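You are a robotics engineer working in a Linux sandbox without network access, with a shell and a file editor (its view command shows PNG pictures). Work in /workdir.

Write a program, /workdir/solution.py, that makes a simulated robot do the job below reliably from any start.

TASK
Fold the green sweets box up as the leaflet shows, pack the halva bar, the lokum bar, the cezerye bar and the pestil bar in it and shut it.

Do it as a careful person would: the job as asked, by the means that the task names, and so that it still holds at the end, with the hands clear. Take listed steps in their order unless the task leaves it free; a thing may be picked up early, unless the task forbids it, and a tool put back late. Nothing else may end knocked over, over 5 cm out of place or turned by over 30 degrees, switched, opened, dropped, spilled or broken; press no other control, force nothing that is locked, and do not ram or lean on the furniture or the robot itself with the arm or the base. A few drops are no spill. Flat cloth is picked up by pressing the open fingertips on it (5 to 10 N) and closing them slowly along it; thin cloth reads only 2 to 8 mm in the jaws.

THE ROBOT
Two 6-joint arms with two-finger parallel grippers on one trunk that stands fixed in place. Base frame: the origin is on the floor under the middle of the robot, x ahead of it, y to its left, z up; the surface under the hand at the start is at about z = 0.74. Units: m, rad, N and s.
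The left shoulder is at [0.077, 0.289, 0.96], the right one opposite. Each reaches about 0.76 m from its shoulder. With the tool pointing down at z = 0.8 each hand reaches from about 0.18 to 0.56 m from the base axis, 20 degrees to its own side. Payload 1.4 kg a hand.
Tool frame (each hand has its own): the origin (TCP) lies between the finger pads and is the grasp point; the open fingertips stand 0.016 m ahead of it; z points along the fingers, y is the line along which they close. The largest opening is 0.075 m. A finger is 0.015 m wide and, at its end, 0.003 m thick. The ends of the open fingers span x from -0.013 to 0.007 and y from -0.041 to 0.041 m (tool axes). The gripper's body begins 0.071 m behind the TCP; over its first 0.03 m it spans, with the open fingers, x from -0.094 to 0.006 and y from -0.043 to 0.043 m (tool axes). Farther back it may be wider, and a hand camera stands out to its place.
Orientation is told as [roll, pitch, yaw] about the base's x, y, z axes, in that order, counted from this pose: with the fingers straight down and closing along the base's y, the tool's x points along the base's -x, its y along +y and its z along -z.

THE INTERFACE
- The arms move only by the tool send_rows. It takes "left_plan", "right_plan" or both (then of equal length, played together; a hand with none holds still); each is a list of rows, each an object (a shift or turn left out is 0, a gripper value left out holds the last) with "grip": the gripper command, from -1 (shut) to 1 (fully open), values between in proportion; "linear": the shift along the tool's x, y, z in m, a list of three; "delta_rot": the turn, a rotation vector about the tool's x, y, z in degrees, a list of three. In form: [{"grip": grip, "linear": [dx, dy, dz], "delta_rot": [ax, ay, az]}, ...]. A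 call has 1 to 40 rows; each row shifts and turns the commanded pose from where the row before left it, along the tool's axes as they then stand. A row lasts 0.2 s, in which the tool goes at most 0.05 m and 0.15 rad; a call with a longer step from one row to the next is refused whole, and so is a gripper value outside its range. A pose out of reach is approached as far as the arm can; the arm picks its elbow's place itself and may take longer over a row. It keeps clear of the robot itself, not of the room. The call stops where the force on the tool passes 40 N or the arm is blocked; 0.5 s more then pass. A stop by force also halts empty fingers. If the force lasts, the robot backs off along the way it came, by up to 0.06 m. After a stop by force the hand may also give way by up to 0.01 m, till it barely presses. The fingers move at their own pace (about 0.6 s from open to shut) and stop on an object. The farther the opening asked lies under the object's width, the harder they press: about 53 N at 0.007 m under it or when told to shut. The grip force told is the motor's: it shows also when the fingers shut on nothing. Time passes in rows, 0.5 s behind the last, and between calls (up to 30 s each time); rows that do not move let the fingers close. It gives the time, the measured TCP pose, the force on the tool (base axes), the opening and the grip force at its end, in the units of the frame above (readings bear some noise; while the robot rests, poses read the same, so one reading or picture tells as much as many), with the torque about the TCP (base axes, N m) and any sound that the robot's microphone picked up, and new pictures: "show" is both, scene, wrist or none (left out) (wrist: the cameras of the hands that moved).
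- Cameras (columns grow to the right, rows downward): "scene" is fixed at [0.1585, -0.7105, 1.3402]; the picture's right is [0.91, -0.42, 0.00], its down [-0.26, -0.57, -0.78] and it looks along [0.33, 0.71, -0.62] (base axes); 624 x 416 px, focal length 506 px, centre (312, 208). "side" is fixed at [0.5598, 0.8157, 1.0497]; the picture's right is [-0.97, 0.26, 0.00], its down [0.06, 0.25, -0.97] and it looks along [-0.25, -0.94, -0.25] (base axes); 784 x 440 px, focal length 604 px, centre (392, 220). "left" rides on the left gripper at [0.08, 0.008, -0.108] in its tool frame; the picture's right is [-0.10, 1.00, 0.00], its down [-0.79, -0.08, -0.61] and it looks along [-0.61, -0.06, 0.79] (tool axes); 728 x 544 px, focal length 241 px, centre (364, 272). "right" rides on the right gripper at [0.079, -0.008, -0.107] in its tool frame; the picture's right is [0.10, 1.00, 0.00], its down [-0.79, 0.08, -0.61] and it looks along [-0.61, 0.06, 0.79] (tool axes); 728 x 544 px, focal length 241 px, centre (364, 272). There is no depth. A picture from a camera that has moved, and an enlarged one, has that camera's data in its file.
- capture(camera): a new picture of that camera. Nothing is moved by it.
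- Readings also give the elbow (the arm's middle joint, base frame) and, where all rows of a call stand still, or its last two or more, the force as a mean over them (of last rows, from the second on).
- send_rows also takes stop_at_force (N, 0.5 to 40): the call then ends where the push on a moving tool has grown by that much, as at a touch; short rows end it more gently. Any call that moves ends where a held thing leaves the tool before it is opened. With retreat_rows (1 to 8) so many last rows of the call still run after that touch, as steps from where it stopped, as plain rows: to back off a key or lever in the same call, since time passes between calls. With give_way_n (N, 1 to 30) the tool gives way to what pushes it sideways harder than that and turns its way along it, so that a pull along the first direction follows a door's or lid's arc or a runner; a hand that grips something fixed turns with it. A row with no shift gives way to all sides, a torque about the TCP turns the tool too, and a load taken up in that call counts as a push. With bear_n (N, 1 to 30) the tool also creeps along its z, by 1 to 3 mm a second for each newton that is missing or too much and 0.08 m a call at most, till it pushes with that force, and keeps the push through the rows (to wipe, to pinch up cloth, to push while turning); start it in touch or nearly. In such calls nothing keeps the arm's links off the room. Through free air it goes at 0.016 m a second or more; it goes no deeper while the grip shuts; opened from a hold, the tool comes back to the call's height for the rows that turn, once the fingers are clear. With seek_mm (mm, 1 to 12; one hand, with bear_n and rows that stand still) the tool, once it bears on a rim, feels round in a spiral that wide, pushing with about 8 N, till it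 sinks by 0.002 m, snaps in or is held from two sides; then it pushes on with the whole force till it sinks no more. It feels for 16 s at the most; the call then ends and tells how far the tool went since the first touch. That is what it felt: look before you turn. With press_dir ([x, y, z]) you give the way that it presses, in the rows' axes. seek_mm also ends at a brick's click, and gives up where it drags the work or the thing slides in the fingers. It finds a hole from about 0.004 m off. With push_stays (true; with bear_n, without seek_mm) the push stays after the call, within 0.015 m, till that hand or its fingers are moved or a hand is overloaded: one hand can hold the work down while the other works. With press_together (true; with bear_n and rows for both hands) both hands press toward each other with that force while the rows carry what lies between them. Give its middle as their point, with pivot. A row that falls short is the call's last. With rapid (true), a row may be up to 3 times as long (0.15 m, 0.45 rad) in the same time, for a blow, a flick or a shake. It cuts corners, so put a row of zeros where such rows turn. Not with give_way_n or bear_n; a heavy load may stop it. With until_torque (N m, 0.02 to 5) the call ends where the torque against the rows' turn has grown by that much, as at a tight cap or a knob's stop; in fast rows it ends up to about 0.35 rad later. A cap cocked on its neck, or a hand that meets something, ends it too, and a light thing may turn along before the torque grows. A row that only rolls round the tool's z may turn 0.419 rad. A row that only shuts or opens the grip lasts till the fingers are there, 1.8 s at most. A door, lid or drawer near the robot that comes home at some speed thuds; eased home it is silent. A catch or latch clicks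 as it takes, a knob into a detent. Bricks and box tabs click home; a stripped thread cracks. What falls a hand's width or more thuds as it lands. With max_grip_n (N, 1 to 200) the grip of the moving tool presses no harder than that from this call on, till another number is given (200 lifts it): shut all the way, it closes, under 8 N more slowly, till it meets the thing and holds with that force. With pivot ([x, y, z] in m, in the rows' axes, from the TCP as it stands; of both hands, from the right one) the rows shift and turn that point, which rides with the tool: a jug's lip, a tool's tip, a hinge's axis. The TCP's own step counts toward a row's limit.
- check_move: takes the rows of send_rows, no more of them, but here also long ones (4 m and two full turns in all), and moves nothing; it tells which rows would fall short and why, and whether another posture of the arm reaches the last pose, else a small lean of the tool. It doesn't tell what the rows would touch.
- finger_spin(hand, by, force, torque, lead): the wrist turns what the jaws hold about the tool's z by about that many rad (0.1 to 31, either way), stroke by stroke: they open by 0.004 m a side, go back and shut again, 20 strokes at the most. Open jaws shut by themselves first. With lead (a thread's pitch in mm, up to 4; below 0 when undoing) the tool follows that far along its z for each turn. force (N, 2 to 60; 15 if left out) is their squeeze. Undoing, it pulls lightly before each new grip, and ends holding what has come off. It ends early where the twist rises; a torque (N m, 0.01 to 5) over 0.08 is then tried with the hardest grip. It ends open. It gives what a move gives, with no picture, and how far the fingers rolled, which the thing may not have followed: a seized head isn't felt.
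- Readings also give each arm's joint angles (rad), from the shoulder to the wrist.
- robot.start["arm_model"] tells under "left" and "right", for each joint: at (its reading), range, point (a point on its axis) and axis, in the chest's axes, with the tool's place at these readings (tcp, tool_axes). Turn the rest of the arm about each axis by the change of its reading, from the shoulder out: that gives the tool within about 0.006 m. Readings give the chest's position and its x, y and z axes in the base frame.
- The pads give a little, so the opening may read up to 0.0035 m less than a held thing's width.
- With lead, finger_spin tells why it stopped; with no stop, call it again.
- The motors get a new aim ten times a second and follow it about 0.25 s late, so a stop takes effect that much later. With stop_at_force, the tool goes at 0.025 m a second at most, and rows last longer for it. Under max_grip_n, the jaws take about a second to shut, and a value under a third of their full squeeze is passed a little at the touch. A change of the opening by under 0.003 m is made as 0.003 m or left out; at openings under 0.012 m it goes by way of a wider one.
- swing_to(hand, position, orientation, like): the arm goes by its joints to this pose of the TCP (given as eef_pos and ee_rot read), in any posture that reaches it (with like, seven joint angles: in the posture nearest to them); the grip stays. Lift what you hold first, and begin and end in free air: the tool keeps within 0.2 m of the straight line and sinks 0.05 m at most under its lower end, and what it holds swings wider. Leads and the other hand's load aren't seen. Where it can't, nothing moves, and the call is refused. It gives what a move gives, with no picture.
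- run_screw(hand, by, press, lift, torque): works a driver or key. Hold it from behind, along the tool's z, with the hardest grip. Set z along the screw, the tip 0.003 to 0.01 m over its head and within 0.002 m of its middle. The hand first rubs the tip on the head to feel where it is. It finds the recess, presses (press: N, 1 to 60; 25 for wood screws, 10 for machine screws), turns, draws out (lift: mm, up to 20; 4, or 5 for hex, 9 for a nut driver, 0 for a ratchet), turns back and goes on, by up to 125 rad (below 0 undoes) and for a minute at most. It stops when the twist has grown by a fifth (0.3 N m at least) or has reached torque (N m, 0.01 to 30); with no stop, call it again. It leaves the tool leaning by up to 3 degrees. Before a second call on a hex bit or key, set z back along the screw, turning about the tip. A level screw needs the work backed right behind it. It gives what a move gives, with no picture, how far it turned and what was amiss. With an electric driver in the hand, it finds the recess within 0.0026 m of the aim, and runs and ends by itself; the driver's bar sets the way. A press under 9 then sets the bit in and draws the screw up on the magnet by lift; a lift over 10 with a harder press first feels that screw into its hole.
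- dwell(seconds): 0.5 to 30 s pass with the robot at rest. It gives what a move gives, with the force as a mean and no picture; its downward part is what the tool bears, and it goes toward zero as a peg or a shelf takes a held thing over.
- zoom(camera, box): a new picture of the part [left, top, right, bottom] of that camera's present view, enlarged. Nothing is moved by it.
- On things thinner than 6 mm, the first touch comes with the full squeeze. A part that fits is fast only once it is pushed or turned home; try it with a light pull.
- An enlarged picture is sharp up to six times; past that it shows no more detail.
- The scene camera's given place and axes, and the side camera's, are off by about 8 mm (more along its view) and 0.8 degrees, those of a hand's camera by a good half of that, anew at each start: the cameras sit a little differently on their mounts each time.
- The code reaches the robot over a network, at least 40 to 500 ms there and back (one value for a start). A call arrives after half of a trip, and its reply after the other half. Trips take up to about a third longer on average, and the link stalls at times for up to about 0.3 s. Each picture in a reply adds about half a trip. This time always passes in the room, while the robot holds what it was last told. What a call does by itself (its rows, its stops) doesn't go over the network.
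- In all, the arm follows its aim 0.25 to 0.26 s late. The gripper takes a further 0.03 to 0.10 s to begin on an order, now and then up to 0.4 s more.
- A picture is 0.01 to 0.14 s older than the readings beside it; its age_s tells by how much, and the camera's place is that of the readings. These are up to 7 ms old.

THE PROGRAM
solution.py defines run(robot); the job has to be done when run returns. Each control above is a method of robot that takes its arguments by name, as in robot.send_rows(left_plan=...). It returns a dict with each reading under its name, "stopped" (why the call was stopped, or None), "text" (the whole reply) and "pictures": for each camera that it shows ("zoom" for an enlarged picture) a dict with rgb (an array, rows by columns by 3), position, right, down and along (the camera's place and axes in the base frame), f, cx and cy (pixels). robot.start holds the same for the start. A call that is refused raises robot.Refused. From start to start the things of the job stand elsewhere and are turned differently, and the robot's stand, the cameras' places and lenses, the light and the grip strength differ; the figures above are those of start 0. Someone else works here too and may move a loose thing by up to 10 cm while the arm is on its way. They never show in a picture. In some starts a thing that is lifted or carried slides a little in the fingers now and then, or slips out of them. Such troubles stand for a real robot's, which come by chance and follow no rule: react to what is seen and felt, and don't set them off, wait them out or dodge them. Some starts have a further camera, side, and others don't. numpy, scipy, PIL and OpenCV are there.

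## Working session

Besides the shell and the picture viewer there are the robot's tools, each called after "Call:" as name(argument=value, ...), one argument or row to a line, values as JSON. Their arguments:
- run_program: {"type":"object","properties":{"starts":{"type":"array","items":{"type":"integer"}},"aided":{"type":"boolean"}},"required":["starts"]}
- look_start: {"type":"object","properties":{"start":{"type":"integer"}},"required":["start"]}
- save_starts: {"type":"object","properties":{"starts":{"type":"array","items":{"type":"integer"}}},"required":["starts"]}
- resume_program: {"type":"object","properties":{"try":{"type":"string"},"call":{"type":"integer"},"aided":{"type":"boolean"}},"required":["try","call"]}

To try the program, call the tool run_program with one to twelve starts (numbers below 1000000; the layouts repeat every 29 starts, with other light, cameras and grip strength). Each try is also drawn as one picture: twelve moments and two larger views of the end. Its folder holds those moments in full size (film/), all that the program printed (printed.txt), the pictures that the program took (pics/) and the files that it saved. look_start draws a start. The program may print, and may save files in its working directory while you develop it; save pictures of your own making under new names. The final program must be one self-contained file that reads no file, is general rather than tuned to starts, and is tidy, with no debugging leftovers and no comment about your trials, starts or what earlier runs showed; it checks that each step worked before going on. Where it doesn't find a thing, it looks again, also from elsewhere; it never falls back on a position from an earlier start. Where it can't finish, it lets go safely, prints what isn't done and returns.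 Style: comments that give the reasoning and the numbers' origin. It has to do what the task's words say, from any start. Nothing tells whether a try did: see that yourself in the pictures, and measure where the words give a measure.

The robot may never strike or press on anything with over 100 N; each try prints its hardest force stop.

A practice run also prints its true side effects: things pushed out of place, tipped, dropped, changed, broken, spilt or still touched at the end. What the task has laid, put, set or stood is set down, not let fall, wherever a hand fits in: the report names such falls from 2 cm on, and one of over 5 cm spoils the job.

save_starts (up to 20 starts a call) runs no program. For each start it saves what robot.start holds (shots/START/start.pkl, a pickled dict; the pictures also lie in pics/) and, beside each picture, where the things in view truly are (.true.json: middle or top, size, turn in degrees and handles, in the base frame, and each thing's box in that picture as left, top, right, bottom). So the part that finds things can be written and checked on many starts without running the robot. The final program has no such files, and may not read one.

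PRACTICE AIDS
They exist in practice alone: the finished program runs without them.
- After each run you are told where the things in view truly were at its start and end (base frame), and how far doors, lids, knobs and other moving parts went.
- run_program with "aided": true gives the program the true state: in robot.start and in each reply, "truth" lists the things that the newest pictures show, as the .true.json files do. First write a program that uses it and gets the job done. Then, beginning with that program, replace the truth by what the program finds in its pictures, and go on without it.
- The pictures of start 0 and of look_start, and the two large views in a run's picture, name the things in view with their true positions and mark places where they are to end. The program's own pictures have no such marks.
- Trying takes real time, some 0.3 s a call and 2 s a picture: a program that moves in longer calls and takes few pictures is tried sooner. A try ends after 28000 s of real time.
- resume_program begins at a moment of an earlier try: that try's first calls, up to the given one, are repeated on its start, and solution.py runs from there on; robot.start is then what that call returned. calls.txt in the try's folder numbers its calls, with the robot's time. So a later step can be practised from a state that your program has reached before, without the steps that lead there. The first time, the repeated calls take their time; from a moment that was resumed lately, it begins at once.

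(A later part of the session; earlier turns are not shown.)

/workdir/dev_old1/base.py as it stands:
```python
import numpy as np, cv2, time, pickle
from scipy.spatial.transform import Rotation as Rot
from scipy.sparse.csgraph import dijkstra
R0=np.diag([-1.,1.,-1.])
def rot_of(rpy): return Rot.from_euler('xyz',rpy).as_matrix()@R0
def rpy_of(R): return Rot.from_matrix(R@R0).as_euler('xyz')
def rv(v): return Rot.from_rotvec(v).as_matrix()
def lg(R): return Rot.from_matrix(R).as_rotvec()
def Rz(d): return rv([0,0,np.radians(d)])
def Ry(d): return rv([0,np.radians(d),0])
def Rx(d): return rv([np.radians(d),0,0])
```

```bash
cd /workdir && cat dev/base.py dev/model.py dev/kin.py
```

```text
import numpy as np, cv2, time, pickle, itertools, re
from scipy.spatial.transform import Rotation as Rot
from scipy.sparse.csgraph import dijkstra
R0=np.diag([-1.,1.,-1.])
def rot_of(rpy): return Rot.from_euler('xyz',rpy).as_matrix()@R0
def rpy_of(R): return Rot.from_matrix(R@R0).as_euler('xyz')
def rv(v): return Rot.from_rotvec(v).as_matrix()
def lg(R): return Rot.from_matrix(R).as_rotvec()
def Rz(d): return rv([0,0,np.radians(d)])
def Ry(d): return rv([0,np.radians(d),0])
def Rx(d): return rv([np.radians(d),0,0])
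def apply(R, v): return (R @ np.asarray(v)[..., None])[..., 0]
# ---------------------------------------------------------------- the blank
CARD = 0.003
def _mirror(half):
    return half + [(-x, y) for x, y in reversed(half)]
def _panels():
    P = {}
    def add(name, parent, pivot, axis, outline):
        P[name] = dict(parent=parent, pivot=np.array([*pivot, 0.]) / 1000, axis=np.array([*axis, 0.]),
                       outline=np.array(outline, float) / 1000)
    add('base', None, (0, 0), (1, 0), _mirror([(96.5, -66.6), (96.5, -63.1), (96.5, 63.1), (96.5, 66.6)]))
    add('front', 'base', (0, -66.6), (-1, 0), _mirror([(96.5, -66.6), (98, -73), (98, -111.5), (93.5, -111.5)]))
    add('top', 'front', (0, -111.5), (-1, 0), _mirror([(93.5, -111.5), (93.5, -118.3)]))
    add('inner', 'top', (0, -118.3), (-1, 0), _mirror([(93.5, -118.3), (90, -159.9), (70.7, -159.9), (68, -162.9), (38, -162.9), (35.2, -159.9)]))
    add('back', 'base', (0, 66.6), (1, 0), _mirror([(96.5, 66.6), (96.5, 111.5), (92.5, 111.5)]))
    add('lid', 'back', (0, 111.5), (1, 0), _mirror([(92.5, 111.5), (92.5, 118.4), (92.5, 227.4), (92.5, 234.5), (87.3, 234.5)]))
    add('flap', 'lid', (0, 234.5), (1, 0), _mirror([(87.3, 234.5), (75.5, 271)]))
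    for tag, s in (('+', 1), ('-', -1)):
        def side(points):
            return [(s * x, y) for x, y in points]
        add('side' + tag, 'base', (s * 96.5, 0), (0, -s), side([(96.5, -63.1), (100.5, -63.1), (139.2, -63.1), (141.5, -63.1), (141.5, 63.1), (139.2, 63.1), (100.5, 63.1), (96.5, 63.1)]))
        add('fear' + tag, 'side' + tag, (0, -63.1), (-1, 0), side([(100.5, -63.1), (139.2, -63.1), (139.2, -100.8), (129.2, -120.6), (100.5, -120.6)]))
        add('bear' + tag, 'side' + tag, (0, 63.1), (1, 0), side([(100.5, 63.1), (139.2, 63.1), (139.2, 95.3), (129.7, 114.6), (100.5, 114.6)]))
        add('wing' + tag, 'lid', (s * 91.8, 0), (0, -s), side([(92.5, 118.4), (99.5, 119.6), (106, 123.5), (114.7, 132.8), (121.6, 143), (129.1, 158), (129.1, 213), (92.5, 227.4)]))
    return P
PANELS = _panels()
NAMES = list(PANELS)
HINGES = NAMES[1:]
SLOTS = [np.array([(s * 35, -57.3), (s * 72, -57.3), (s * 72, -62.6), (s * 35, -62.6)]) / 1000 for s in (1, -1)]

def _edges(step=0.005):
    """Sample points on the outlines: panel, place, tangent, outward normal, cut (True) or crease."""
    rows = []
    rings = [(i, PANELS[n]['outline'], 1) for i, n in enumerate(NAMES)] + [(0, s, -1) for s in SLOTS]
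    keys = [set() for _ in NAMES]
    for i, ring, _ in rings:
        for a, b in zip(ring, np.roll(ring, -1, 0)):
            keys[i].add(frozenset((tuple(a), tuple(b))))
    for i, ring, sense in rings:
        nxt = np.roll(ring, -1, 0)
        sense *= np.sign(np.sum(ring[:, 0] * nxt[:, 1] - ring[:, 1] * nxt[:, 0]))
        for a, b in zip(ring, nxt):
            length = np.linalg.norm(b - a)
            if length < 0.0055:
                continue
            t = (b - a) / length
            other = [j for j in range(len(NAMES)) if j != i and frozenset((tuple(a), tuple(b))) in keys[j]]
            n = max(1, int(length / step))
            for u in (np.arange(n) + 0.5) / n:
                rows.append((i, *(a + u * (b - a)), *t, sense * t[1], -sense * t[0], other[0] if other else -1))
    rows = np.array(rows)
    z = np.zeros((len(rows), 1))
    return rows[:, 0].astype(int), np.c_[rows[:, 1:3], z], np.c_[rows[:, 3:5], z], np.c_[rows[:, 5:7], z], rows[:, 7].astype(int)
E_PANEL, E_POINT, E_TAN, E_OUT, E_OTHER = _edges()

def _label_map():
    lab = np.full((1000, 640), -1, np.int16)
    for i, n in enumerate(NAMES):
        cv2.fillPoly(lab, [np.round((PANELS[n]['outline'] + [0.16, 0.2]) * 2000 * 16).astype(np.int32)], i, shift=4)
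    for s in SLOTS:
        cv2.fillPoly(lab, [np.round((s + [0.16, 0.2]) * 2000 * 16).astype(np.int32)], -1, shift=4)
    return lab
LABELS = _label_map()

def axis_turn(axis, angle):
    x, y, z = axis
    K = np.array([[0, -z, y], [z, 0, -x], [-y, x, 0]])
    return np.eye(3) + np.sin(angle) * K + (1 - np.cos(angle)) * K @ K

class Box:
    """Pose of the floor panel (its mid-plane) and the 14 crease angles in degrees."""
    def __init__(self, pos, R, angles=None):
        self.pos, self.R = np.array(pos, float), np.array(R, float)
        self.ang = dict.fromkeys(HINGES, 0.0)
        self.ang.update(angles or {})
    def copy(self, **angles):
        return Box(self.pos, self.R, {**self.ang, **angles})
    def with_(self, angles):
        return Box(self.pos, self.R, {**self.ang, **angles})
    @property
    def yaw(self):
        return np.degrees(np.arctan2(self.R[1, 0], self.R[0, 0]))
    def frames(self):
        Rs, ts = [self.R], [self.pos]
        for n in HINGES:
            p = PANELS[n]
            j = NAMES.index(p['parent'])
            Q = axis_turn(p['axis'], np.radians(self.ang[n]))
            Rs.append(Rs[j] @ Q)
            ts.append(ts[j] + Rs[j] @ (p['pivot'] - Q @ p['pivot']))
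        return np.array(Rs), np.array(ts)
    def at(self, x, y, z=0.0, panel='base'):
        """Base-frame place of a point given in mm in the flat blank's axes, riding on a panel."""
        Rs, ts = self.frames()
        i = NAMES.index(panel)
        return ts[i] + Rs[i] @ (np.array([x, y, z]) / 1000)
    def local(self, P):
        return (np.asarray(P) - self.pos) @ self.R * 1000

def first_hit(frames, eye, rays):
    """For rays from eye: the parameter and the panel of the nearest hit (inf and -1 for none)."""
    best, who = np.full(len(rays), np.inf), np.full(len(rays), -1)
    for i, (R, t) in enumerate(zip(*frames)):
        o, d = (eye - t) @ R, rays @ R
        with np.errstate(divide='ignore', invalid='ignore'):
            s = np.nan_to_num(-o[2] / d[:, 2], nan=-1, posinf=-1, neginf=-1)
        ij = np.clip((o[:2] + s[:, None] * d[:, :2] + [0.16, 0.2]) * 2000 + 0.5, 0, [639, 999]).astype(int)
        hit = (LABELS[ij[:, 1], ij[:, 0]] == i) & (s > 0) & (s < best)
        best[hit], who[hit] = s[hit], i
    return best, who

class View:
    """A picture with its camera; R's columns are the camera's right, down and along."""
    def __init__(self, pic):
        self.rgb = np.asarray(pic['rgb'])
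        self.pos = np.array(pic['position'], float)
        self.R = Rot.from_matrix(np.array([pic['right'], pic['down'], pic['along']], float).T).as_matrix()
        self.f, self.c = float(pic['f']), np.array([pic['cx'], pic['cy']], float) - 0.5
        self.size = np.array(self.rgb.shape[1::-1])
        self._feat, self.balls = None, (np.zeros((0, 3)), np.zeros(0))
    def hidden(self, P):
        """Whether an arm is in the way of each point."""
        c, r = self.balls[0] - self.pos, self.balls[1] + 0.003
        far = np.linalg.norm(c, axis=1) > r + 0.03
        c, r, d = c[far], r[far], np.linalg.norm(P - self.pos, axis=1, keepdims=True)
        along = (P - self.pos) / d @ c.T
        return np.any((along > 0) & (along < d) & (np.sum(c * c, 1) - along ** 2 < r * r), 1)
    def project(self, P):
        q = (np.asarray(P) - self.pos) @ self.R
        return self.c + self.f * q[..., :2] / np.maximum(q[..., 2:], 1e-3), q[..., 2]
    def rays(self, uv):
        uv = np.asarray(uv, float)
        return np.concatenate([(uv - self.c) / self.f, np.ones(uv.shape[:-1] + (1,))], -1) @ self.R.T
    def on_plane(self, uv, z):
        d = self.rays(uv)
        return self.pos + d * ((z - self.pos[2]) / d[..., 2:])
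    @property
    def feat(self):
        """Per pixel: greenness (card about 0.25, wood under -0.05, grey 0) and log brightness."""
        if self._feat is None:
            im = cv2.GaussianBlur(self.rgb.astype(np.float32), (0, 0), 0.7)
            r, g, b = im[..., 0], im[..., 1], im[..., 2]
            green = np.minimum(g - r, 2 * (g - b) + 0.15 * g) / (g + r + 12)
            self._feat = np.dstack([green, np.log(g + 6)])
        return self._feat
    def sample(self, uv):
        uv = uv.astype(np.float32)
        return cv2.remap(self.feat, uv[..., 0], uv[..., 1], cv2.INTER_LINEAR, borderMode=cv2.BORDER_REPLICATE)

def visible_edges(box, view):
    """Outline samples that the view can see, each on the card's face that looks at the camera."""
    Rs, ts = frames = box.frames()
    R, t = Rs[E_PANEL], ts[E_PANEL]
    mid = t + np.einsum('nij,nj->ni', R, E_POINT)
    ray = mid - view.pos
    dist = np.linalg.norm(ray, axis=1)
    facing = -np.einsum('ni,ni->n', R[:, :, 2], ray) / dist
    flat = E_POINT + np.sign(facing)[:, None] * [0, 0, CARD / 2]
    P = t + np.einsum('nij,nj->ni', R, flat)
    uv, depth = view.project(P)
    tan = view.project(P + 0.001 * np.einsum('nij,nj->ni', R, E_TAN))[0] - uv
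    out = view.project(P + 0.001 * np.einsum('nij,nj->ni', R, E_OUT))[0] - uv
    normal = np.c_[tan[:, 1], -tan[:, 0]] / (np.linalg.norm(tan, axis=1, keepdims=True) + 1e-9)
    normal *= np.sign(np.sum(normal * out, 1))[:, None]
    ok = (depth > 0.03) & (np.abs(facing) > 0.1) & np.all((uv > 3) & (uv < view.size - 4), 1)
    # A crease counts only where it is a silhouette: its two panels show opposite faces.
    Ro = Rs[E_OTHER]
    ok &= (E_OTHER < 0) | (np.sign(facing) != np.sign(-np.einsum('ni,ni->n', Ro[:, :, 2], ray)))
    inside = t + np.einsum('nij,nj->ni', R, flat - 0.0015 * E_OUT)
    s, who = first_hit(frames, view.pos, inside - view.pos)
    ok &= ((s > 0.995) | (who == E_PANEL)) & ~view.hidden(P)
    px_per_m = view.f / np.maximum(depth, 0.03)
    behind = first_hit(frames, view.pos, view.rays(uv + normal * (0.0022 * px_per_m)[:, None]))[1]
    # Where the cut side of the card shows, it is a brown line even against green.
    cut_shows = (E_OTHER < 0) * np.maximum(0, -np.einsum('nij,nj,ni->n', R, E_OUT, ray) / dist) * CARD * px_per_m
    k = np.flatnonzero(ok)
    return dict(k=k, flat=flat[k], uv=uv[k], normal=normal[k], scale=px_per_m[k], behind=behind[k], cut=cut_shows[k])

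def find_edges(view, e, reach):
    """Along each sample's normal, the nearest clear end of the green face within reach (m)."""
    n = len(e['k'])
    if n == 0:
        return np.zeros(0), np.zeros(0)
    half = np.maximum(reach * e['scale'], 3.0)
    N = int(np.clip(half.max(), 6, 60))
    step = np.maximum(half / N, 0.5)
    s = np.arange(-N - 3, N + 4)[None] * step[:, None]
    uv = e['uv'][:, None] + s[..., None] * e['normal'][:, None]
    tan = np.c_[-e['normal'][:, 1], e['normal'][:, 0]][:, None] * np.maximum(1, 0.0007 * e['scale'])[:, None, None]
    F = (view.sample(uv) + view.sample(uv + tan) + view.sample(uv - tan)) / 3
    g, lum = F[..., 0], F[..., 1]
    inner, outer = (g[:, 1:-5] + g[:, :-6]) / 2, np.minimum(g[:, 5:-1], g[:, 6:])
    drop = (g[:, 1:-5] + g[:, 2:-4] - g[:, 4:-2] - g[:, 5:-1]) / 2
    shade = np.abs(lum[:, 1:-5] + lum[:, 2:-4] - lum[:, 4:-2] - lum[:, 5:-1]) / 2
    on_green = ((e['behind'] >= 0) & (e['cut'] < 1.0))[:, None]
    score = np.where(on_green, np.maximum(drop, 0.4 * shade * (outer > 0.1)), drop) * (inner > 0.1)
    s = s[:, 3:-3]
    score *= (np.abs(s) <= half[:, None]) & np.all((uv > 0) & (uv < view.size - 1), 2)[:, 3:-3]
    peak = np.zeros_like(score, bool)
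    peak[:, 1:-1] = (score[:, 1:-1] >= score[:, :-2]) & (score[:, 1:-1] > score[:, 2:]) & (score[:, 1:-1] > 0.04)
    j = np.clip(np.argmax(peak * np.minimum(score, 0.15) * (1.2 - np.abs(s) / half[:, None]), 1), 1, score.shape[1] - 2)
    i = np.arange(n)
    a, b, c = score[i, j - 1], score[i, j], score[i, j + 1]
    offset = s[i, j] + step * np.clip(0.5 * (a - c) / np.minimum(a - 2 * b + c, -1e-6), -0.5, 0.5)
    return offset, peak[i, j] * np.minimum(1, b / 0.12)

# ---------------------------------------------------------------- arm kinematics
JOINTS = [0, 1, 3, 4, 5, 6]
class Chain:
    """The six turning joints of one arm, from robot.start['arm_model']."""
    def __init__(self, start, hand):
        m = start['arm_model'][hand]
        chest = np.array(start['chest position'], float)
        self.q0 = np.array(m['at'])[JOINTS]
        self.lo, self.hi = np.array(m['range'])[JOINTS].T
        self.point = np.array(m['point'])[JOINTS] + chest
        self.axis = np.array(m['axis'])[JOINTS]
        self.axis /= np.linalg.norm(self.axis, axis=1, keepdims=True)
        self.tcp = np.array(m['tcp']) + chest
        self.R = Rot.from_matrix(np.array(m['tool_axes']).T).as_matrix()
        # With all joints at zero the arm stands upright, which gives the link lengths.
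        p, R, points, axes = self.links(np.zeros(6))
        wrist = np.array([points[5, 0], points[4, 1], points[4, 2]])
        self.side = np.sign(axes[0, 2])
        self.foot, self.shoulder, self.wrist = points[0], points[1], (wrist - p) @ R
        fore = points[3] - points[2]
        self.lengths = points[2, 2] - points[1, 2], np.hypot(fore[0], fore[2]), wrist[2] - points[3, 2]
        self.crook = np.arctan2(fore[0], fore[2])
    def links(self, q):
        """The tool's place and axes, and a point on each joint's axis and that axis, for (arrays of) joint angles."""
        R, t, points, axes = np.tile(np.eye(3), q.shape[:-1] + (1, 1)), np.zeros(q.shape[:-1] + (3,)), [], []
        for j, (p, a) in enumerate(zip(self.point, self.axis)):
            points.append(R @ p + t)
            axes.append(R @ a)
            Q = axis_turn(a, (q - self.q0)[..., j, None, None])
            R, t = R @ Q, t + apply(R, p - Q @ p)
        return R @ self.tcp + t, R @ self.R, np.stack(points, -2), np.stack(axes, -2)
    def fk(self, q):
        return self.links(q)[:2]
    def jac(self, q):
        p, R, points, axes = self.links(q)
        return p, R, np.concatenate([np.cross(axes, p[..., None, :] - points), axes], -1).swapaxes(-1, -2)
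    def loaded(self, q, push):
        """The command at which the soft joints, standing at q, exert a force and torque."""
        return q + apply(self.jac(q)[2].swapaxes(-1, -2), push) / STIFF
    def ik(self, p, R):
        """Joint angles for (arrays of) poses in closed form, the room to the nearest joint limit or
        to a stretched elbow (rad, below 0: out of reach), and elbow, wrist hinge and wrist."""
        upper, fore, hand = self.lengths
        wrist = p + R @ self.wrist
        d = wrist - self.foot
        yaw = np.arctan2(d[..., 1], d[..., 0])
        out = np.stack([np.cos(yaw), np.sin(yaw), 0 * yaw], -1)
        across, up = np.cross(UP, out), 0 * out + UP
        def dot(a, b):
            return np.sum(a * b, -1)
        def ray(angle):
            return np.sin(angle)[..., None] * out + np.cos(angle)[..., None] * up
        x, y, z = R[..., 0], R[..., 1], R[..., 2]
        pitch = np.arctan2(dot(z, out), z[..., 2]) % (2 * np.pi)
        q5 = np.arccos(np.clip(self.side * dot(z, across), -1, 1))
        q6 = np.arctan2(-self.side * dot(y, ray(pitch + np.pi / 2)), dot(x, ray(pitch + np.pi / 2)))
        hinge = wrist - hand * ray(pitch)
        shoulder = self.foot * [1, 1, 0] + (self.shoulder[0] - self.foot[0]) * out + self.shoulder[2] * up
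        a, b = dot(hinge - shoulder, out), (hinge - shoulder)[..., 2]
        cos = (a * a + b * b - upper ** 2 - fore ** 2) / (2 * upper * fore)
        bend = np.arccos(np.clip(cos, -1, 1))
        q2 = np.arctan2(a, b) - np.arctan2(fore * np.sin(bend), upper + fore * np.cos(bend))
        q3 = bend - self.crook
        q = np.stack([self.side * yaw, q2, q3, pitch - q2 - q3, q5, q6], -1)
        room = np.minimum(np.minimum(q - self.lo, self.hi - q).min(-1), np.minimum(bend - 0.35, 4 * (0.94 - cos) + 0.1))
        room = np.minimum(room, np.sin(q5) - 0.35)
        return q, room, np.stack([shoulder + upper * ray(q2), hinge, wrist, wrist - 0.07 * ray(pitch + np.pi / 2), shoulder,
                                  hinge - 0.19 * ray(q2 + q3)], -2)
UP = np.array([0.0, 0.0, 1.0])
STIFF = np.array([80., 80., 80., 10., 10., 10.])

# ---------------------------------------------------------------- shapes for keeping clear
def _finger_balls():
    """Balls (x, y from the pad, z, radius; mm) that fill one finger, a triangular plate."""
    balls = []
    for z, x0, x1, r in ((14.6, -4, 4.8, 1.4), (11, -7.5, 4.8, 1.7), (6, -11.5, 4.8, 2.2), (0, -16, 4.5, 2.8), (-8, -22, 4.5, 3.6),
                         (-17, -29, 4.5, 4.5), (-28, -38, 4, 6), (-41, -50, 2, 9), (-58, -80, -1, 14)):
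        for x in np.linspace(x0, x1, int((x1 - x0) / (1.6 * r + 4)) + 2):
            balls.append((x, r + 0.05 * (16 - z), z, r))
    return balls + [(x, 26, -66, 10) for x in (-84, -60, -36, -14, 2)]
FINGER = np.array(_finger_balls()) / 1000
PALM = np.array([(x, y, -88, 19) for x in (-80, -56, -32, -8) for y in (-30, 0, 30)]
                + [(-44, 0, z, 32) for z in (-110, -135, -160, -185)] + [(-82, 0, -112, 20)]
                + [(x, 0, -126, 8) for x in (0, 20, 40, 60)] + [(90, 0, -120, 21)]) / 1000

def hand_balls(opening):
    f = FINGER + [0, opening / 2, 0, 0]
    return np.r_[f, f * [1, -1, 1, 1], PALM]

NO_LOAD = np.tile(PALM[12], (3, 1))

def arm_balls(p, R, joints, opening, load=NO_LOAD):
    """Centres (poses x balls x 3) and radii of the hand, what it carries, the wrist and the forearm."""
    b = np.r_[hand_balls(opening), load]
    elbow, hinge, wrist, motor, shoulder, kink = joints.transpose(1, 0, 2)
    arm = np.stack([wrist, (wrist + motor) / 2, motor, (motor + hinge) / 2] + [hinge + u * (kink - hinge) for u in (0, 0.25, 0.5, 0.75, 1)]
                   + [(kink + elbow) / 2] + [elbow + u * (shoulder - elbow) for u in (0, 0.2, 0.4, 0.6)], 1)
    return np.concatenate([p[:, None] + b[:, :3] @ R.transpose(0, 2, 1), arm], 1), np.r_[b[:, 3], ARM_RADII]

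def block_gap(centres, radii, block):
    """Distance of each ball from a block given by its middle, axes and half sizes."""
    middle, R, half = block
    d = np.abs((centres - middle) @ R) - half
    return np.linalg.norm(np.maximum(d, 0), axis=-1) + np.minimum(d.max(-1), 0) - radii

def ball_gap(a, ra, b, rb):
    """Least distance between two sets of balls, for each pose."""
    d2 = np.sum(a * a, -1)[:, :, None] + np.sum(b * b, -1)[:, None] - 2 * a @ b.transpose(0, 2, 1)
    return (np.sqrt(np.maximum(d2, 0)) - ra[:, None] - rb).min((1, 2))
def block(middle, half, R=np.eye(3)):
    return np.array(middle, float), R, np.array(half, float)
TRUNK = {'plate': block((0, 0, 0.835), (0.155, 0.45, 0.048)), 'column': block((0, 0, 0.4), (0.137, 0.16, 0.4)), 'post': block((0, 0, 1.2), (0.04, 0.04, 0.35)),
         'left': block((0.07, 0.3, 0.94), (0.06, 0.06, 0.07)), 'right': block((0.07, -0.3, 0.94), (0.06, 0.06, 0.07))}
ARM_RADII = np.array([36, 36, 41, 42, 51, 46, 46, 50, 54, 58, 62, 54, 50, 50]) / 1000
ARM_BALLS = len(ARM_RADII)
```

```bash
cd /workdir && cat dev/core.py dev/plan.py dev/eye.py
```

```text
# ---------------------------------------------------------------- hands
HANDS = ('left', 'right')
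TABLE = 0.74
TIP = np.array([0.0, 0.0, 0.016])
PEAK = np.array([0.006, 0.0, 0.0155])
OPEN = 0.075

def carried(pose, before, after):
    """Poses that have moved with the box."""
    Q = after.R @ before.R.T
    return after.pos + (pose[0] - before.pos) @ Q.T, Q @ pose[1]

class Key:
    """One step of a hand, for one variant or an array of them: the true pose, the jaws' opening, the state of the
    box then, and the force and torque that the hand exerts. `loads` lists (force, tool point at which it acts)."""
    def __init__(self, p, R, opening=0.0, box=None, loads=(), ask=None):
        self.p, self.R, self.opening, self.box = p, R, opening, box
        self.ask = opening if ask is None else ask
        self.cost = 0.0
        self.into = None          # the way into a panel that resists with an unknown force
        self.rise = 0.0           # how steeply the finger has to rise with that panel's edge
        self.grip = None          # the force that the jaws are to be limited to from here on
        self.least = 0.0          # the opening under which the jaws have missed what they should hold
        self.push = np.zeros(p.shape[:-1] + (6,))
        for force, point in loads:
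            self.push[..., :3] += force
            self.push[..., 3:] += np.cross(apply(R, point), force)
    def one(self):
        key = Key(self.p[0], self.R[0], self.opening, self.box, ask=self.ask)
        key.push, key.into, key.rise, key.least, key.grip = self.push[0], self.into, self.rise, self.least, self.grip
        return key
    def plus(self, force):
        key = Key(self.p, self.R, self.opening, self.box, [(force, TIP)], self.ask)
        key.push += self.push
        return key
    def carried(self, before, after):
        """The same step when the box is at another place."""
        key = Key(*carried((self.p, self.R), before, after), self.opening, after.with_(self.box.ang), ask=self.ask)
        key.push = (self.push.reshape(-1, 3) @ before.R @ after.R.T).reshape(self.push.shape)
        return key
    def off(self, shift, opening=None, box=None):
        """The same pose, shifted and without load."""
        return Key(self.p + shift, self.R, self.opening if opening is None else opening, box or self.box)

class Hand:
    load = NO_LOAD                    # balls round what it carries, in tool axes
    def __init__(self, start, name):
        self.name, self.chain = name, Chain(start, name)
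        self.q = self.chain.q0.copy()
        self.slack = np.zeros(6)      # side of the gear play that each joint rests on, -1 to 1
        self.read(start)
        self.cmd = self.q.copy()      # joint angles of the commanded pose
        self.sense = np.zeros(6)      # side of the friction band that the command is on
        self.band = np.array([[-6, -25, -26, -14, -10, -11], [6, 25, 10, 17, 10, 11]]) / 1000
        self.aim = self.q.copy()      # joint angles wanted at the end of the last move
        self.push = np.zeros(6)       # force and torque about the TCP that it is to exert
        self.opening = OPEN
        self.holds = None             # the panel that it presses on the table
        self.err = np.zeros(24)
    def read(self, r):
        self.stands_at(np.array(r[self.name + '_eef_pos'], float), rot_of(r[self.name + '_ee_rot']), np.array(r[self.name + '_joint angles'], float)[JOINTS])
        self.force = np.array(r[self.name + '_ft_force'], float)
        self.width = float(r[self.name + '_grip_width'])
    def stands_at(self, p_read, R_read, q):
        """The pose is told more finely than the joint angles, so these are fitted to it."""
        self.p_read, self.R_read = p_read, R_read
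        p, R, J = self.chain.jac(q)
        q = q + np.linalg.solve(J.T @ J + 1e-5 * np.eye(6), J.T @ np.r_[p_read - p, lg(R_read @ R.T)])
        self.travel = np.abs(q - self.q)
        self.slack = np.clip(self.slack + (q - self.q) / 0.012, -1, 1)
        self.q = q
    def true(self, q=None, err=None, slack=None):
        q = self.q if q is None else q
        e = self.err if err is None else err
        slack = self.slack if slack is None else slack
        p, R = self.chain.fk(q + e[:6] + e[6:12] * slack)
        return p + e[12:15] + R @ e[18:21], rv(e[15:18]) @ R
    def camera(self, err=None):
        e = self.err if err is None else err
        p, R = self.true(err=e)
        Q = rv(e[21:24])
        return p + R @ (PEAK + Q @ (self.eye[0] - PEAK)), R @ Q @ self.eye[1]
    def key(self, q=None):
        s = Key(*self.true(q), self.width, ask=self.opening)
        s.push = self.push
        return s
    def tip(self, point=TIP):
        p, R = self.true()
        return p + R @ point
    def solve(self, p, R, slack):
        """Joint readings at which the hand truly has this pose."""
        e = self.err
        shift = e[:6] + e[6:12] * slack
        q, room, _ = self.chain.ik(p - e[12:15] - R @ e[18:21], rv(-e[15:18]) @ R)
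        return q - shift, room
    def command(self, q, sense, push):
        lo, hi = self.band
        q = self.chain.loaded(q, push) if np.any(push) else q
        return np.clip(q + (lo + hi) / 2 + sense * (hi - lo) / 2, self.chain.lo + 0.01, self.chain.hi - 0.01)
    def told(self, p, R, push):
        """Roughly the pose that is commanded when the hand truly has this one."""
        return self.chain.fk(self.command(self.solve(p, R, 0)[0], 0, push))
    def learn(self, before):
        """A move against next to no force shows how far each joint trails its command."""
        miss = self.aim - self.q
        for j in np.flatnonzero((np.abs(self.sense) == 1) & (((self.q - before) * self.sense > 0.004) | (miss * self.sense > 0))):
            self.band[int(self.sense[j] > 0), j] += 0.5 * np.clip(miss[j], -0.012, 0.012)
        middle, half = np.clip(self.band.mean(0), -0.04, 0.04), np.clip((self.band[1] - self.band[0]) / 2, 0.002, 0.05)
        self.band = np.array([middle - half, middle + half])
    def follow(self, poses, pushes):
        """Commands that lead the hand through true poses, each a friction band ahead of the joints."""
        out, slack = [], self.slack.copy()
        if not np.any(self.push):
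            self.aim = self.q
        for i, (p, R) in enumerate(poses):
            q, room = self.solve(p, R, slack)
            if room < 0:
                note('out of reach', self.name, np.round(p, 3), round(room, 3))
            slack = np.clip(slack + (q - self.aim) / 0.012, -1, 1)
            self.sense = np.clip(self.sense + (q - self.aim) / 0.002, -1, 1)
            self.aim = q
            self.push = np.array(pushes[i], float)
            out.append(self.command(q, self.sense, self.push))
        return out
    def rows(self, commands):
        out = []
        for q in commands:
            (p0, Ra), (p1, Rb) = self.chain.fk(self.cmd), self.chain.fk(q)
            w = lg(Ra.T @ Rb)
            n = int(max(np.linalg.norm(p1 - p0) / 0.049, np.linalg.norm(w) / 0.148)) + 1
            for i in range(n):
                out.append({'linear': ((Ra @ rv(w * i / n)).T @ (p1 - p0) / n).tolist(), 'delta_rot': np.degrees(w / n).tolist()})
            self.cmd = q
        return out

def between(a, b, point=TIP, step=0.02, turn=6.0, least=1):
    """Poses from a (left out) to b that move the given tool point along a straight line."""
    (pa, Ra), (pb, Rb) = a, b
    ta, tb, w = pa + Ra @ point, pb + Rb @ point, lg(Rb @ Ra.T)
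    n = max(least, int(max(np.linalg.norm(tb - ta) / step, np.degrees(np.linalg.norm(w)) / turn)) + 1)
    out = []
    for u in np.arange(1, n + 1) / n:
        R = rv(u * w) @ Ra
        out.append((ta + u * (tb - ta) - R @ point, R))
    return out

def pose_at(P, R, point=TIP):
    return np.asarray(P, float) - R @ point, R

class World:
    """The robot and one Kalman filter over the box, both arms' errors and the fixed cameras' errors."""
    NB = 4 + len(HINGES)
    def __init__(self, robot):
        self.robot, self.last = robot, robot.start
        self.hands = {h: Hand(robot.start, h) for h in HANDS}
        self.fixed = {c: View(p) for c, p in robot.start['pictures'].items() if c not in HANDS}
        self.cam_err = {c: np.zeros(6) for c in self.fixed}
        sd = [0.05, 0.05, 0.002, 0.3] + [0.002] * len(HINGES)
        self.slot = {}
        for h, hand in self.hands.items():
            v = View(robot.start['pictures'][h])
            hand.eye = hand.mount = (v.pos - hand.p_read) @ hand.R_read, hand.R_read.T @ v.R
            self.slot[h] = slice(len(sd), len(sd) + 24)
            sd += [0.015, 0.015, 0.02, 0.035, 0.035, 0.035] + [0.004, 0.003, 0.003, 0.008, 0.008, 0.012] + LOCAL_SD + [0.004] * 3 + [0.007] * 3
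        for c in self.fixed:
            self.slot[c] = slice(len(sd), len(sd) + 6)
            sd += [0.01] * 3 + [0.012] * 3
        self.P = np.diag(np.square(sd))
        self.box, self.things = None, {}
    clicks = 0
    def took(self, r):
        self.last = r
        for h, hand in self.hands.items():
            hand.read(r)
            keep = np.exp(-np.linalg.norm(hand.travel) / 0.6)
            k = np.arange(12, 18) + self.slot[h].start
            hand.err[12:18] *= keep
            self.P[k] *= keep
            self.P[:, k] *= keep
            self.P[k, k] += (1 - keep ** 2) * np.square(LOCAL_SD)
        return r
    def play(self, commands, opening=None, rest=2, **options):
        plans = {h: self.hands[h].rows(c) for h, c in commands.items()}
        for h, w in (opening or {}).items():
            w = np.atleast_1d(w)
            self.hands[h].opening = w[-1]
            plans[h] = plans.get(h) or [{} for _ in w]
            for i, width in enumerate(w):
                plans[h][i * len(plans[h]) // len(w)]['grip'] = float(np.clip(2 * width / OPEN - 1, -1, 1))
        n = max(map(len, plans.values())) + rest
        for i in range(0, n, 40):
            part = {h + '_plan': [dict(row) for row in (p + [{'linear': [0, 0, 0]}] * n)[i:min(n, i + 40)]] for h, p in plans.items()}
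            r = self.took(self.robot.send_rows(**part, **options))
            if any(w in r['text'] for w in ('click','thud','crack')): note('SOUND',[l for l in r['text'].split('\n') if any(w in l for w in ('click','thud','crack'))],[k for k in r if 'sound' in k])
            self.clicks += r['text'].count('click')
            self.slipped = 'left the tool' in (r['stopped'] or '')
            # A row that falls short does no harm if the arm catches up by the last one.
            short = ' '.join(re.findall(r'out of reach[^:]*: row ([\d ]+)', r['text'])).split()
            if short: note('SHORT', [l[-120:] for l in r['text'].split('\n') if 'reach' in l])
            if r['stopped'] or str(min(n - i, 40)) in short:
                note('STOP', r['stopped'] and r['stopped'][:70], [r[h + '_ft_force'] for h in HANDS])
                # A stop makes the measured poses the commanded ones, so a hand that holds the box down has to press anew.
                for h, hand in self.hands.items():
                    if r['stopped'] or h in plans:
                        push, hand.cmd, hand.aim, hand.push = hand.push, hand.q.copy(), hand.q.copy(), np.zeros(6)
                        if hand.holds and h not in plans and self.slipped:
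                            self.took(self.robot.send_rows(**{h + '_plan': hand.rows(hand.follow([hand.true()] * 2, [push / 2, push]))}))
                return False
        return True
    def shift_state(self, dx):
        b = self.box
        self.box = Box(b.pos + dx[:3], axis_turn((0, 0, 1), dx[3]) @ b.R, {n: b.ang[n] + np.degrees(d) for n, d in zip(HINGES, dx[4:])})
        for h, hand in self.hands.items():
            hand.err += dx[self.slot[h]]
        for c in self.fixed:
            self.cam_err[c] += dx[self.slot[c]]
    def loosen(self, shift=0.0, turn=0.0, **angles):
        for k, s in ((0, shift), (1, shift), (3, np.radians(turn))):
            self.P[k, k] += s * s
    def unsure(self, name, angle, sd):
        k = 4 + HINGES.index(name)
        self.P[k], self.P[:, k] = 0, 0
        self.P[k, k] = np.radians(sd) ** 2
        self.box.ang[name] = angle
    def place_view(self, camera, pic):
        """The view at its corrected place, and how that place depends on the filter's state."""
        v = View(pic)
        H = np.zeros((6, len(self.P)))
        if camera in self.hands:
            hand = self.hands[camera]
            R = v.R @ hand.mount[1].T
            hand.stands_at(v.pos - R @ hand.mount[0], R, hand.q)
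            v.pos, v.R = hand.camera()
            for j in range(24):
                p, R = hand.camera(hand.err + 1e-5 * np.eye(24)[j])
                H[:, self.slot[camera].start + j] = np.r_[p - v.pos, lg(R @ v.R.T)] / 1e-5
            v.noise = [0.0003] * 3 + [0.002] * 3
        else:
            e = self.cam_err[camera]
            v.pos, v.R = self.fixed[camera].pos + e[:3], rv(e[3:]) @ self.fixed[camera].R
            H[:, self.slot[camera]] = np.eye(6)
            v.noise = [0.0003] * 3 + [0.0002] * 3
        v.H, v.camera = H, camera
        balls = [shape_of(self, h) for h in HANDS]
        v.balls = np.concatenate([b[0][0] for b in balls]), np.concatenate([b[2] for b in balls])
        return v
    def update(self, views, reaches=(0.012, 0.006, 0.003, 0.002, 0.0015)):
        H = np.vstack([np.eye(self.NB, len(self.P))] + [v.H for v in views])
        S = H @ self.P @ H.T + np.diag(np.square([1e-5] * self.NB + sum((v.noise for v in views), [])))
        z, S_after, info = fit(self.box, views, S, reaches)
        K = self.P @ H.T @ np.linalg.inv(S)
        self.shift_state(K @ z)
        self.P -= K @ (S - S_after) @ K.T
        self.P = (self.P + self.P.T) / 2
        return info
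LOCAL_SD = [0.0015] * 3 + [0.006] * 3

def fit(box, views, prior, reaches):
    """The step of the box's pose, its creases and each camera's pose that makes the outlines match."""
    nb = World.NB
    x = np.zeros(len(prior))
    stiffness = np.linalg.inv(prior)
    first = [(v.pos.copy(), v.R.copy()) for v in views]
    def place(x):
        for i, (v, (p, R)) in enumerate(zip(views, first)):
            d = x[nb + 6 * i:nb + 6 * i + 6]
            v.pos, v.R = p + d[:3], rv(d[3:]) @ R
        return Box(box.pos + x[:3], axis_turn((0, 0, 1), x[3]) @ box.R, {n: box.ang[n] + np.degrees(d) for n, d in zip(HINGES, x[4:])})
    for reach in reaches:
        b = place(x)
        Rs, ts = b.frames()
        rs, Js, ws, noises, panels, seen = [], [], [], [], [], []
        for i, v in enumerate(views):
            e = visible_edges(b, v)
            off, w = find_edges(v, e, reach)
            m = w > 0
            k, scale = E_PANEL[e['k'][m]], e['scale'][m]
            P = ts[k] + np.einsum('nij,nj->ni', Rs[k], e['flat'][m])
            q, n = (P - v.pos) @ v.R, e['normal'][m]
            g = np.c_[n, -np.sum(n * q[:, :2], 1) / q[:, 2]] @ v.R.T    # metres across the edge per metre of the point
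            J = np.zeros((len(P), len(x)))
< truncated lines 282-286 >
...]
            rs.append(-off[m] / scale), Js.append(J), ws.append(w[m]), noises.append(np.hypot(0.0005, 0.7 / scale))
            panels.append(k), seen.append(E_PANEL[e['k']])
        r, J, weight, noise, panel, seen = map(np.concatenate, (rs, Js, ws, noises, panels, seen))
        dx = np.zeros(len(x))
        for width in (reach, reach / 2, reach / 4, reach / 4):
            c = np.maximum(width, noise)
            w = 0.5 * weight / (1 + ((r + J @ dx) / c) ** 2) ** 2 / c ** 2
            A = J.T @ (J * w[:, None]) + stiffness
            dx = -np.linalg.solve(A, J.T @ (w * r) + stiffness @ x)
        x += dx
    place(x)
    good = np.abs(r + J @ dx) < 1.5 * noise
    info = {n: (int(np.sum(good & (panel == i))), int(np.sum(seen == i))) for i, n in enumerate(NAMES)}
    info['all'] = int(good.sum()), len(seen)
    return x, np.linalg.inv(A), info

def _rides():
    M = np.eye(len(NAMES))
    for i, n in enumerate(NAMES[1:], 1):
        M[:, i] += M[:, NAMES.index(PANELS[n]['parent'])]
    return M
RIDES = _rides()   # RIDES[a, b] is 1 where panel b moves with crease a
# ---------------------------------------------------------------- choosing poses and ways
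class Trouble(Exception):
    """A step that can't be done as planned."""

def other(h):
    return HANDS[h == 'left']

def panel_blocks(box):
    """A thin block for each panel that stands off the table."""
    out = {}
    for name, R, t in zip(NAMES, *box.frames()):
        ring = PANELS[name]['outline']
        lo, hi = ring.min(0), ring.max(0)
        if (ring @ R[2, :2] + t[2]).max() > box.pos[2] + 0.003:
            out[name] = t + R[:, :2] @ (lo + hi) / 2, R, np.r_[(hi - lo) / 2, CARD / 2]
    return out

def shape_of(W, h, keys=None):
    """The balls of an arm at these keys, or as it stands: true centres, commanded centres and radii."""
    hand, true, told = W.hands[h], [], []
    for s in keys or [hand.key()]:
        p, R = map(np.array, zip((s.p, s.R), hand.told(s.p, s.R, s.push) if keys else hand.chain.fk(hand.cmd)))
        c, r = arm_balls(p, R, hand.chain.ik(p, R)[2], s.opening, hand.load)
        true.append(c[0]), told.append(c[1])
    return np.array(true), np.array(told), r
NOBODY = [], [], None

def eased(x):
    return np.minimum(x, 1 + 0.1 * (np.minimum(x, 4) - 1))

DEPTH = np.r_[TIP[2] - hand_balls(0)[:, 2], [1] * (len(NO_LOAD) + ARM_BALLS)]     # of each ball behind the fingertips
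MARGIN = np.clip(0.003 + 0.1 * DEPTH, 0, 0.012)                  # grows from the tips, whose place is known best
SOME = (DEPTH > 0.06) | (np.arange(len(DEPTH)) % 3 == 0)

def clearance(c, r, blocks, touching=(), table=True):
    """For each pose, the least gap of its balls from the table and the blocks, in margins."""
    depth = DEPTH[:len(r)]
    gap = np.where((depth > 0.02) & table, c[..., 2] - r - TABLE - CARD, 1)
    low, high = c.min((0, 1)) - 0.09, c.max((0, 1)) + 0.09
    for name, b in blocks.items():
        size = np.abs(b[1]) @ b[2]
        if np.all(b[0] + size > low) and np.all(b[0] - size < high):
            gap = np.minimum(gap, np.where(depth > 0.045 if name in touching else True, block_gap(c, r, b), 1))
    return eased((gap / MARGIN[:len(r)]).min(1))

def ease(W, h, p, R, opening, box=None, mate=None, touching=(), floor=-1.0, push=0.0):
    """How well each pose suits: 1 and more is roomy, under 0 it is out of reach or meets something.
    The fingers may meet the panels and things named in `touching`; poses under `floor` aren't worked out further."""
    hand = W.hands[h]
    mate = shape_of(W, other(h)) if mate is None else mate
    trunk = {name: b for name, b in TRUNK.items() if name != h}
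    score = np.full(len(p), 2.0)
    # The true pose must clear the room; the commanded one, which the robot checks itself, must clear the robot.
    for told in (0, 1):
        k = np.flatnonzero(score > floor)
        pk, Rk = hand.told(p[k], R[k], np.broadcast_to(push, (len(p), 6))[k]) if told else (p[k], R[k])
        _, room, joints = hand.chain.ik(pk, Rk)
        score[k] = np.minimum(score[k], eased((room + 0.02) / 0.05 if told else (room - 0.03) / 0.2))
        m = score[k] > floor
        if not m.any():
            break
        k, (c, r) = k[m], arm_balls(pk[m], Rk[m], joints[m], opening, hand.load)
        if told:
            score[k] = np.minimum(score[k], clearance(c, r + 0.004, trunk, table=False))
        else:
            score[k] = np.minimum(score[k], clearance(c, r, {**trunk, **W.things, **panel_blocks(box or W.box)}, touching))
        for one in mate[told]:
            m = score[k] > floor
            if m.any():
                gap = ball_gap(c[m][:, SOME], r[SOME], one[None, SOME], mate[2][SOME])
                score[k[m]] = np.minimum(score[k[m]], eased((gap - 0.005 * told) / 0.012))
    return score

JOINT_REACH = np.array([1, 1, 1, 0.7, 0.6, 0.35])   # how far a joint's turn moves the hand, roughly
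def dense(qs, step=0.025):
    out = [qs[0][None]]
    for a, b in zip(qs, qs[1:]):
        n = int(np.max(np.abs(b - a) * JOINT_REACH) / step) + 1
        out.append(a + (b - a) * np.arange(1, n + 1)[:, None] / n)
    return np.concatenate(out)

def find_way(W, h, goal, opening, mate=None):
    """Joint waypoints from where the hand is to a pose, or None: the shortest clear way over a lazily checked roadmap."""
    hand = W.hands[h]
    chain, start = hand.chain, hand.true(hand.aim)
    ends = np.array([chain.ik(*start)[0], chain.ik(*goal)[0]])
    def worth(qs):
        return ease(W, h, *chain.fk(qs), opening, mate=mate)
    at_ends = worth(ends)
    def clear(qs):
        # Near its two ends the way need not be better than they are.
        away = np.abs((qs[:, None] - ends) * JOINT_REACH).max(2)
        return worth(qs) >= np.minimum(0.9, (at_ends - 0.25 + 6 * away).min(1))
    if at_ends[1] < -0.5:
        return None
    if clear(dense(ends)).all():
        return ends
    rng = np.random.default_rng(0)
    nodes = [ends]
    for p, R in (start, goal):
        back = rng.uniform(0.01, 0.14, (50, 1)) * (rng.uniform(0, 1, (50, 1)) * (UP + R[:, 2]) - R[:, 2] + rng.normal(0, 0.25, (50, 3)))
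        nodes.append(chain.ik(p + back, np.tile(R, (50, 1, 1)))[0])
    u = rng.uniform(0, 1, (200, 1))
    nodes.append(u * ends[0] + (1 - u) * ends[1] + rng.normal(0, 1, (200, 6)) * [0.35, 0.3, 0.3, 0.25, 0.25, 0.4] + [-0.15, -0.2, 0, 0, 0, 0])
    nodes = np.concatenate(nodes)
    nodes = np.r_[ends, nodes[2:][clear(nodes[2:]) & np.all((nodes[2:] > chain.lo) & (nodes[2:] < chain.hi), 1)]]
    # Long hops are dear, as they are less likely to be clear.
    length = np.linalg.norm((nodes[:, None] - nodes) * JOINT_REACH, axis=2) ** 1.3 + 0.05
    checked = set()
    for _ in range(150):
        dist, before = dijkstra(length, indices=0, return_predecessors=True)
        if np.isinf(dist[1]):
            break
        way = [1]
        while way[-1]:
            way.append(before[way[-1]])
        for a, b in zip(way, way[1:]):
            if (a, b) not in checked:
                if not clear(dense(nodes[[a, b]])).all():
                    length[a, b] = length[b, a] = 0
                    break
                checked.add((a, b))
        else:
            return nodes[way[::-1]]
    return None

def follow_way(W, h, way, opening):
    hand = W.hands[h]
    qs = dense(way, 0.08)[1:]
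    before = hand.q.copy()
    if abs(opening - hand.opening) > 0.002 and hand.load is NO_LOAD:
        W.play({}, {h: opening})
    if not W.play({h: hand.follow(list(zip(*hand.chain.fk(qs))), np.zeros((len(qs), 6)))}, rest=3):
        raise Trouble('the way was blocked')
    if np.linalg.norm(hand.tip() - hand.key(hand.aim).p - hand.key(hand.aim).R @ TIP) > 0.018:
        # So far off in free air, the robot's commanded pose isn't the one kept here.
        note('RESYNC', h, mm(hand.tip() - hand.key(hand.aim).p - hand.key(hand.aim).R @ TIP))
        hand.cmd = hand.command(hand.q, hand.sense, 0)
    else:
        hand.learn(before)

def travel(W, h, goal, opening):
    """Go to a pose through free air; the other hand makes room if it must."""
    let_go(W, h)
    way = find_way(W, h, goal, opening)
    if way is None:
        park(W, other(h), shape_of(W, h, [Key(*goal, opening)]))
        way = find_way(W, h, goal, opening)
    if way is None:
        raise Trouble('no clear way')
    follow_way(W, h, way, opening)

def move(W, h, keys, step=0.008, chunk=3, **options):
    """Straight lines through the keys. Where the hand has no load it goes a few rows at a time, making up for its lag."""
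    hand = W.hands[h]
    a, rows = hand.key(hand.aim), []
    for b in keys:
        part = between((a.p, a.R), (b.p, b.R), step=step, least=int(abs(b.ask - a.ask) / 0.02) + 1)
        for j, pose in enumerate(part):
            u = (j + 1) / len(part)
            rows.append((pose, a.push + u * (b.push - a.push), a.ask + u * (b.ask - a.ask) if b.ask and a.ask else b.ask))
        a = b
    while rows:
        free = not np.any(rows[0][1])
        n = next((i for i, row in enumerate(rows) if np.any(row[1]) == free or free and i == chunk), len(rows))
        (poses, pushes, widths), rows, before = zip(*rows[:n]), rows[n:], hand.q
        learns = free and not np.any(hand.push)
        if not W.play({h: hand.follow(poses, pushes)}, {h: widths}, rest=1, **options):
            return False
        if learns:
            hand.learn(before)
    return True

def drive(W, h, keys, most=9.0, **options):
    """Go through keys that push a panel, adding as much force as it takes to keep up with them."""
    hand, extra, behind = W.hands[h], np.zeros(3), 0.0
    for key in keys:
        for _ in range(5):
            # A panel's edge is as much lower as the finger lags, and the tip must stay under it.
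            step = key.plus(extra + 0.01 * UP)
            step.p = key.p - UP * np.clip(behind, 0, 0.008) * key.rise
            hand.aim = hand.q
            if not (trace if TRACE[0] else move)(W, h, [step], **options) and not W.slipped:
                return False
            lag = step.p + key.R @ TIP - hand.tip()
            behind = lag @ key.into
            if behind < -0.016:
                return False
            extra = extra + 200 * lag     # the arm gives about 1 mm to 0.25 N
            extra -= min(extra @ key.into, 0) * key.into
            hardest = np.linalg.norm(extra) > most
            extra *= most / max(most, np.linalg.norm(extra))
            if behind < 0.0035 or hardest:
                break
    return True

def settle(W, h, key, within=0.0015):
    """Repeat a key until the fingertips are there."""
    for _ in range(3):
        if np.linalg.norm(W.hands[h].tip() - key.p - key.R @ TIP) < within:
            break
        move(W, h, [key])

def let_go(W, h):
    """Take a pressing hand off the card: straight up, or it drags the box along."""
    hand = W.hands[h]
    if hand.holds:
        p, R = hand.true(hand.aim)
        hand.holds = None
        move(W, h, [Key(p + d, R, hand.opening) for d in (0.002 * UP, 0.008 * UP, 0.012 * UP - 0.015 * R[:, 2])])
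        W.loosen(0.002, 1)

def leaning(lean, toward, spin):
    """Tool axes with the hand leaning by `lean` toward the bearing `toward`, camera first at bearing `spin` (degrees)."""
    lean, toward, spin = np.broadcast_arrays(*map(np.radians, (lean, toward, spin)))
    axis = np.stack([-np.sin(toward), np.cos(toward), 0 * toward], -1)
    return rv(axis * lean[..., None]) @ rv((spin - np.pi)[..., None] * UP) @ R0

def grid(*ranges):
    return [g.ravel() for g in np.meshgrid(*ranges, indexing='ij')]

def lowest_corner(R, opening=0.0):
    """The point of the fingertips that meets a level surface first."""
    down = -R[..., 2, :]
    return np.stack([0.0005 + 0.0055 * np.clip(down[..., 0] * 10, -1, 1), (opening / 2 + 0.0023) * np.clip(down[..., 1] * 10, -1, 1), 0 * down[..., 0] + TIP[2]], -1)

def park(W, h, mate=NOBODY):
    """Take a hand out of the way, on its own side and clear of where the other will be (`mate`)."""
    let_go(W, h)
    s, opening = 1 if h == 'left' else -1, W.hands[h].opening
    for x, y, z in ((0.30, 0.30, 0.93), (0.30, 0.40, 0.95), (0.26, 0.48, 0.97), (0.32, 0.24, 1.0)):
        p, R = np.array([x, s * y, z]), leaning(15, 180 + s * (y - 0.36) * 300, 180 + s * (y - 0.36) * 300)
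        way = find_way(W, h, (p, R), opening) if ease(W, h, p[None], R[None], opening, mate=mate)[0] > 1 else None
        if way is not None:
            return follow_way(W, h, way, opening)
    raise Trouble('no way back')

# ---------------------------------------------------------------- where each hand's camera sits
def _finger_outline():
    """Points (tool axes, y from the pad) round the end of a finger, as its own camera sees it."""
    line = np.array([(-18.5, 0, 0.2), (-9.1, 0, 10.2), (-5.3, 0, 15.5), (5.5, 0, 15.7), (6, 2.7, 15.3), (6, 6.9, -9.5), (6, 11, -19.5)]) / 1000
    parts = [(a + u * (b - a), b - a) for a, b, n in zip(line, line[1:], (6, 4, 8, 4, 16, 6)) for u in (np.arange(n) + 0.5) / n]
    return map(np.array, zip(*parts))
OUTLINE, OUTLINE_DIR = _finger_outline()

def pick(image, uv):
    uv = uv.astype(np.float32)
    return cv2.remap(image, uv[..., 0], uv[..., 1], cv2.INTER_LINEAR, borderMode=cv2.BORDER_REPLICATE)

def find_eye(hand, pic):
    """The camera's place on the hand that makes both fingertips match the picture, and the worse tip's match (0 to 1)."""
    v = View(pic)
    v.pos, v.R = hand.eye
    rgb = cv2.GaussianBlur(v.rgb.astype(np.float32), (0, 0), 0.7)
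    fingers = []
    for s in (-1, 1):
        P = (OUTLINE + [0, hand.width / 2, 0]) * [1, s, 1]
        t = v.project(P + 0.01 * OUTLINE_DIR * [1, s, 1])[0] - v.project(P)[0]
        inside = np.array([(-0.012, s * (hand.width / 2 + y), -0.025) for y in np.linspace(-0.004, 0.016, 15)])
        colours = pick(rgb, v.project(inside[None])[0])[0]
        d = np.log((rgb + 12) / (np.median(colours[np.argsort(np.ptp(colours, axis=1))[:7]], 0) + 12))
        # The finger is dark grey: whatever has a colour, or is much brighter, isn't finger.
        other_colour = np.tanh(3 * np.ptp(d, axis=2) + 0.7 * np.maximum(d.mean(2) - 0.2, 0))
        fingers.append((P, s * np.c_[t[:, 1], -t[:, 0]] / np.linalg.norm(t, axis=1, keepdims=True), other_colour))
    shift = np.zeros(3)
    for span, count in ((0.012, 19), (0.002, 9), (0.002, 9), (0.0005, 7)):
        coarse = span > 0.01
        shifts = shift + (np.array(grid(*[np.linspace(-span, span, count)] * 3)).T * [1, 1, 2]) @ v.R.T
        gap = v.f * (0.009 if coarse else 0.003)
        scores = []
        for P, normal, image in fingers:
            uv = v.project(P - shifts[:, None])[0]
            step = pick(image if coarse else rgb, uv + gap * normal) - pick(image if coarse else rgb, uv - gap * normal)
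            scores.append((step if coarse else np.sqrt(np.linalg.norm(step, axis=-1))).mean(1))
        k = np.argmax(scores[0] + scores[1])
        shift, match = shifts[k], min(s[k] for s in scores) if coarse else match
    return v.pos + shift, match
```

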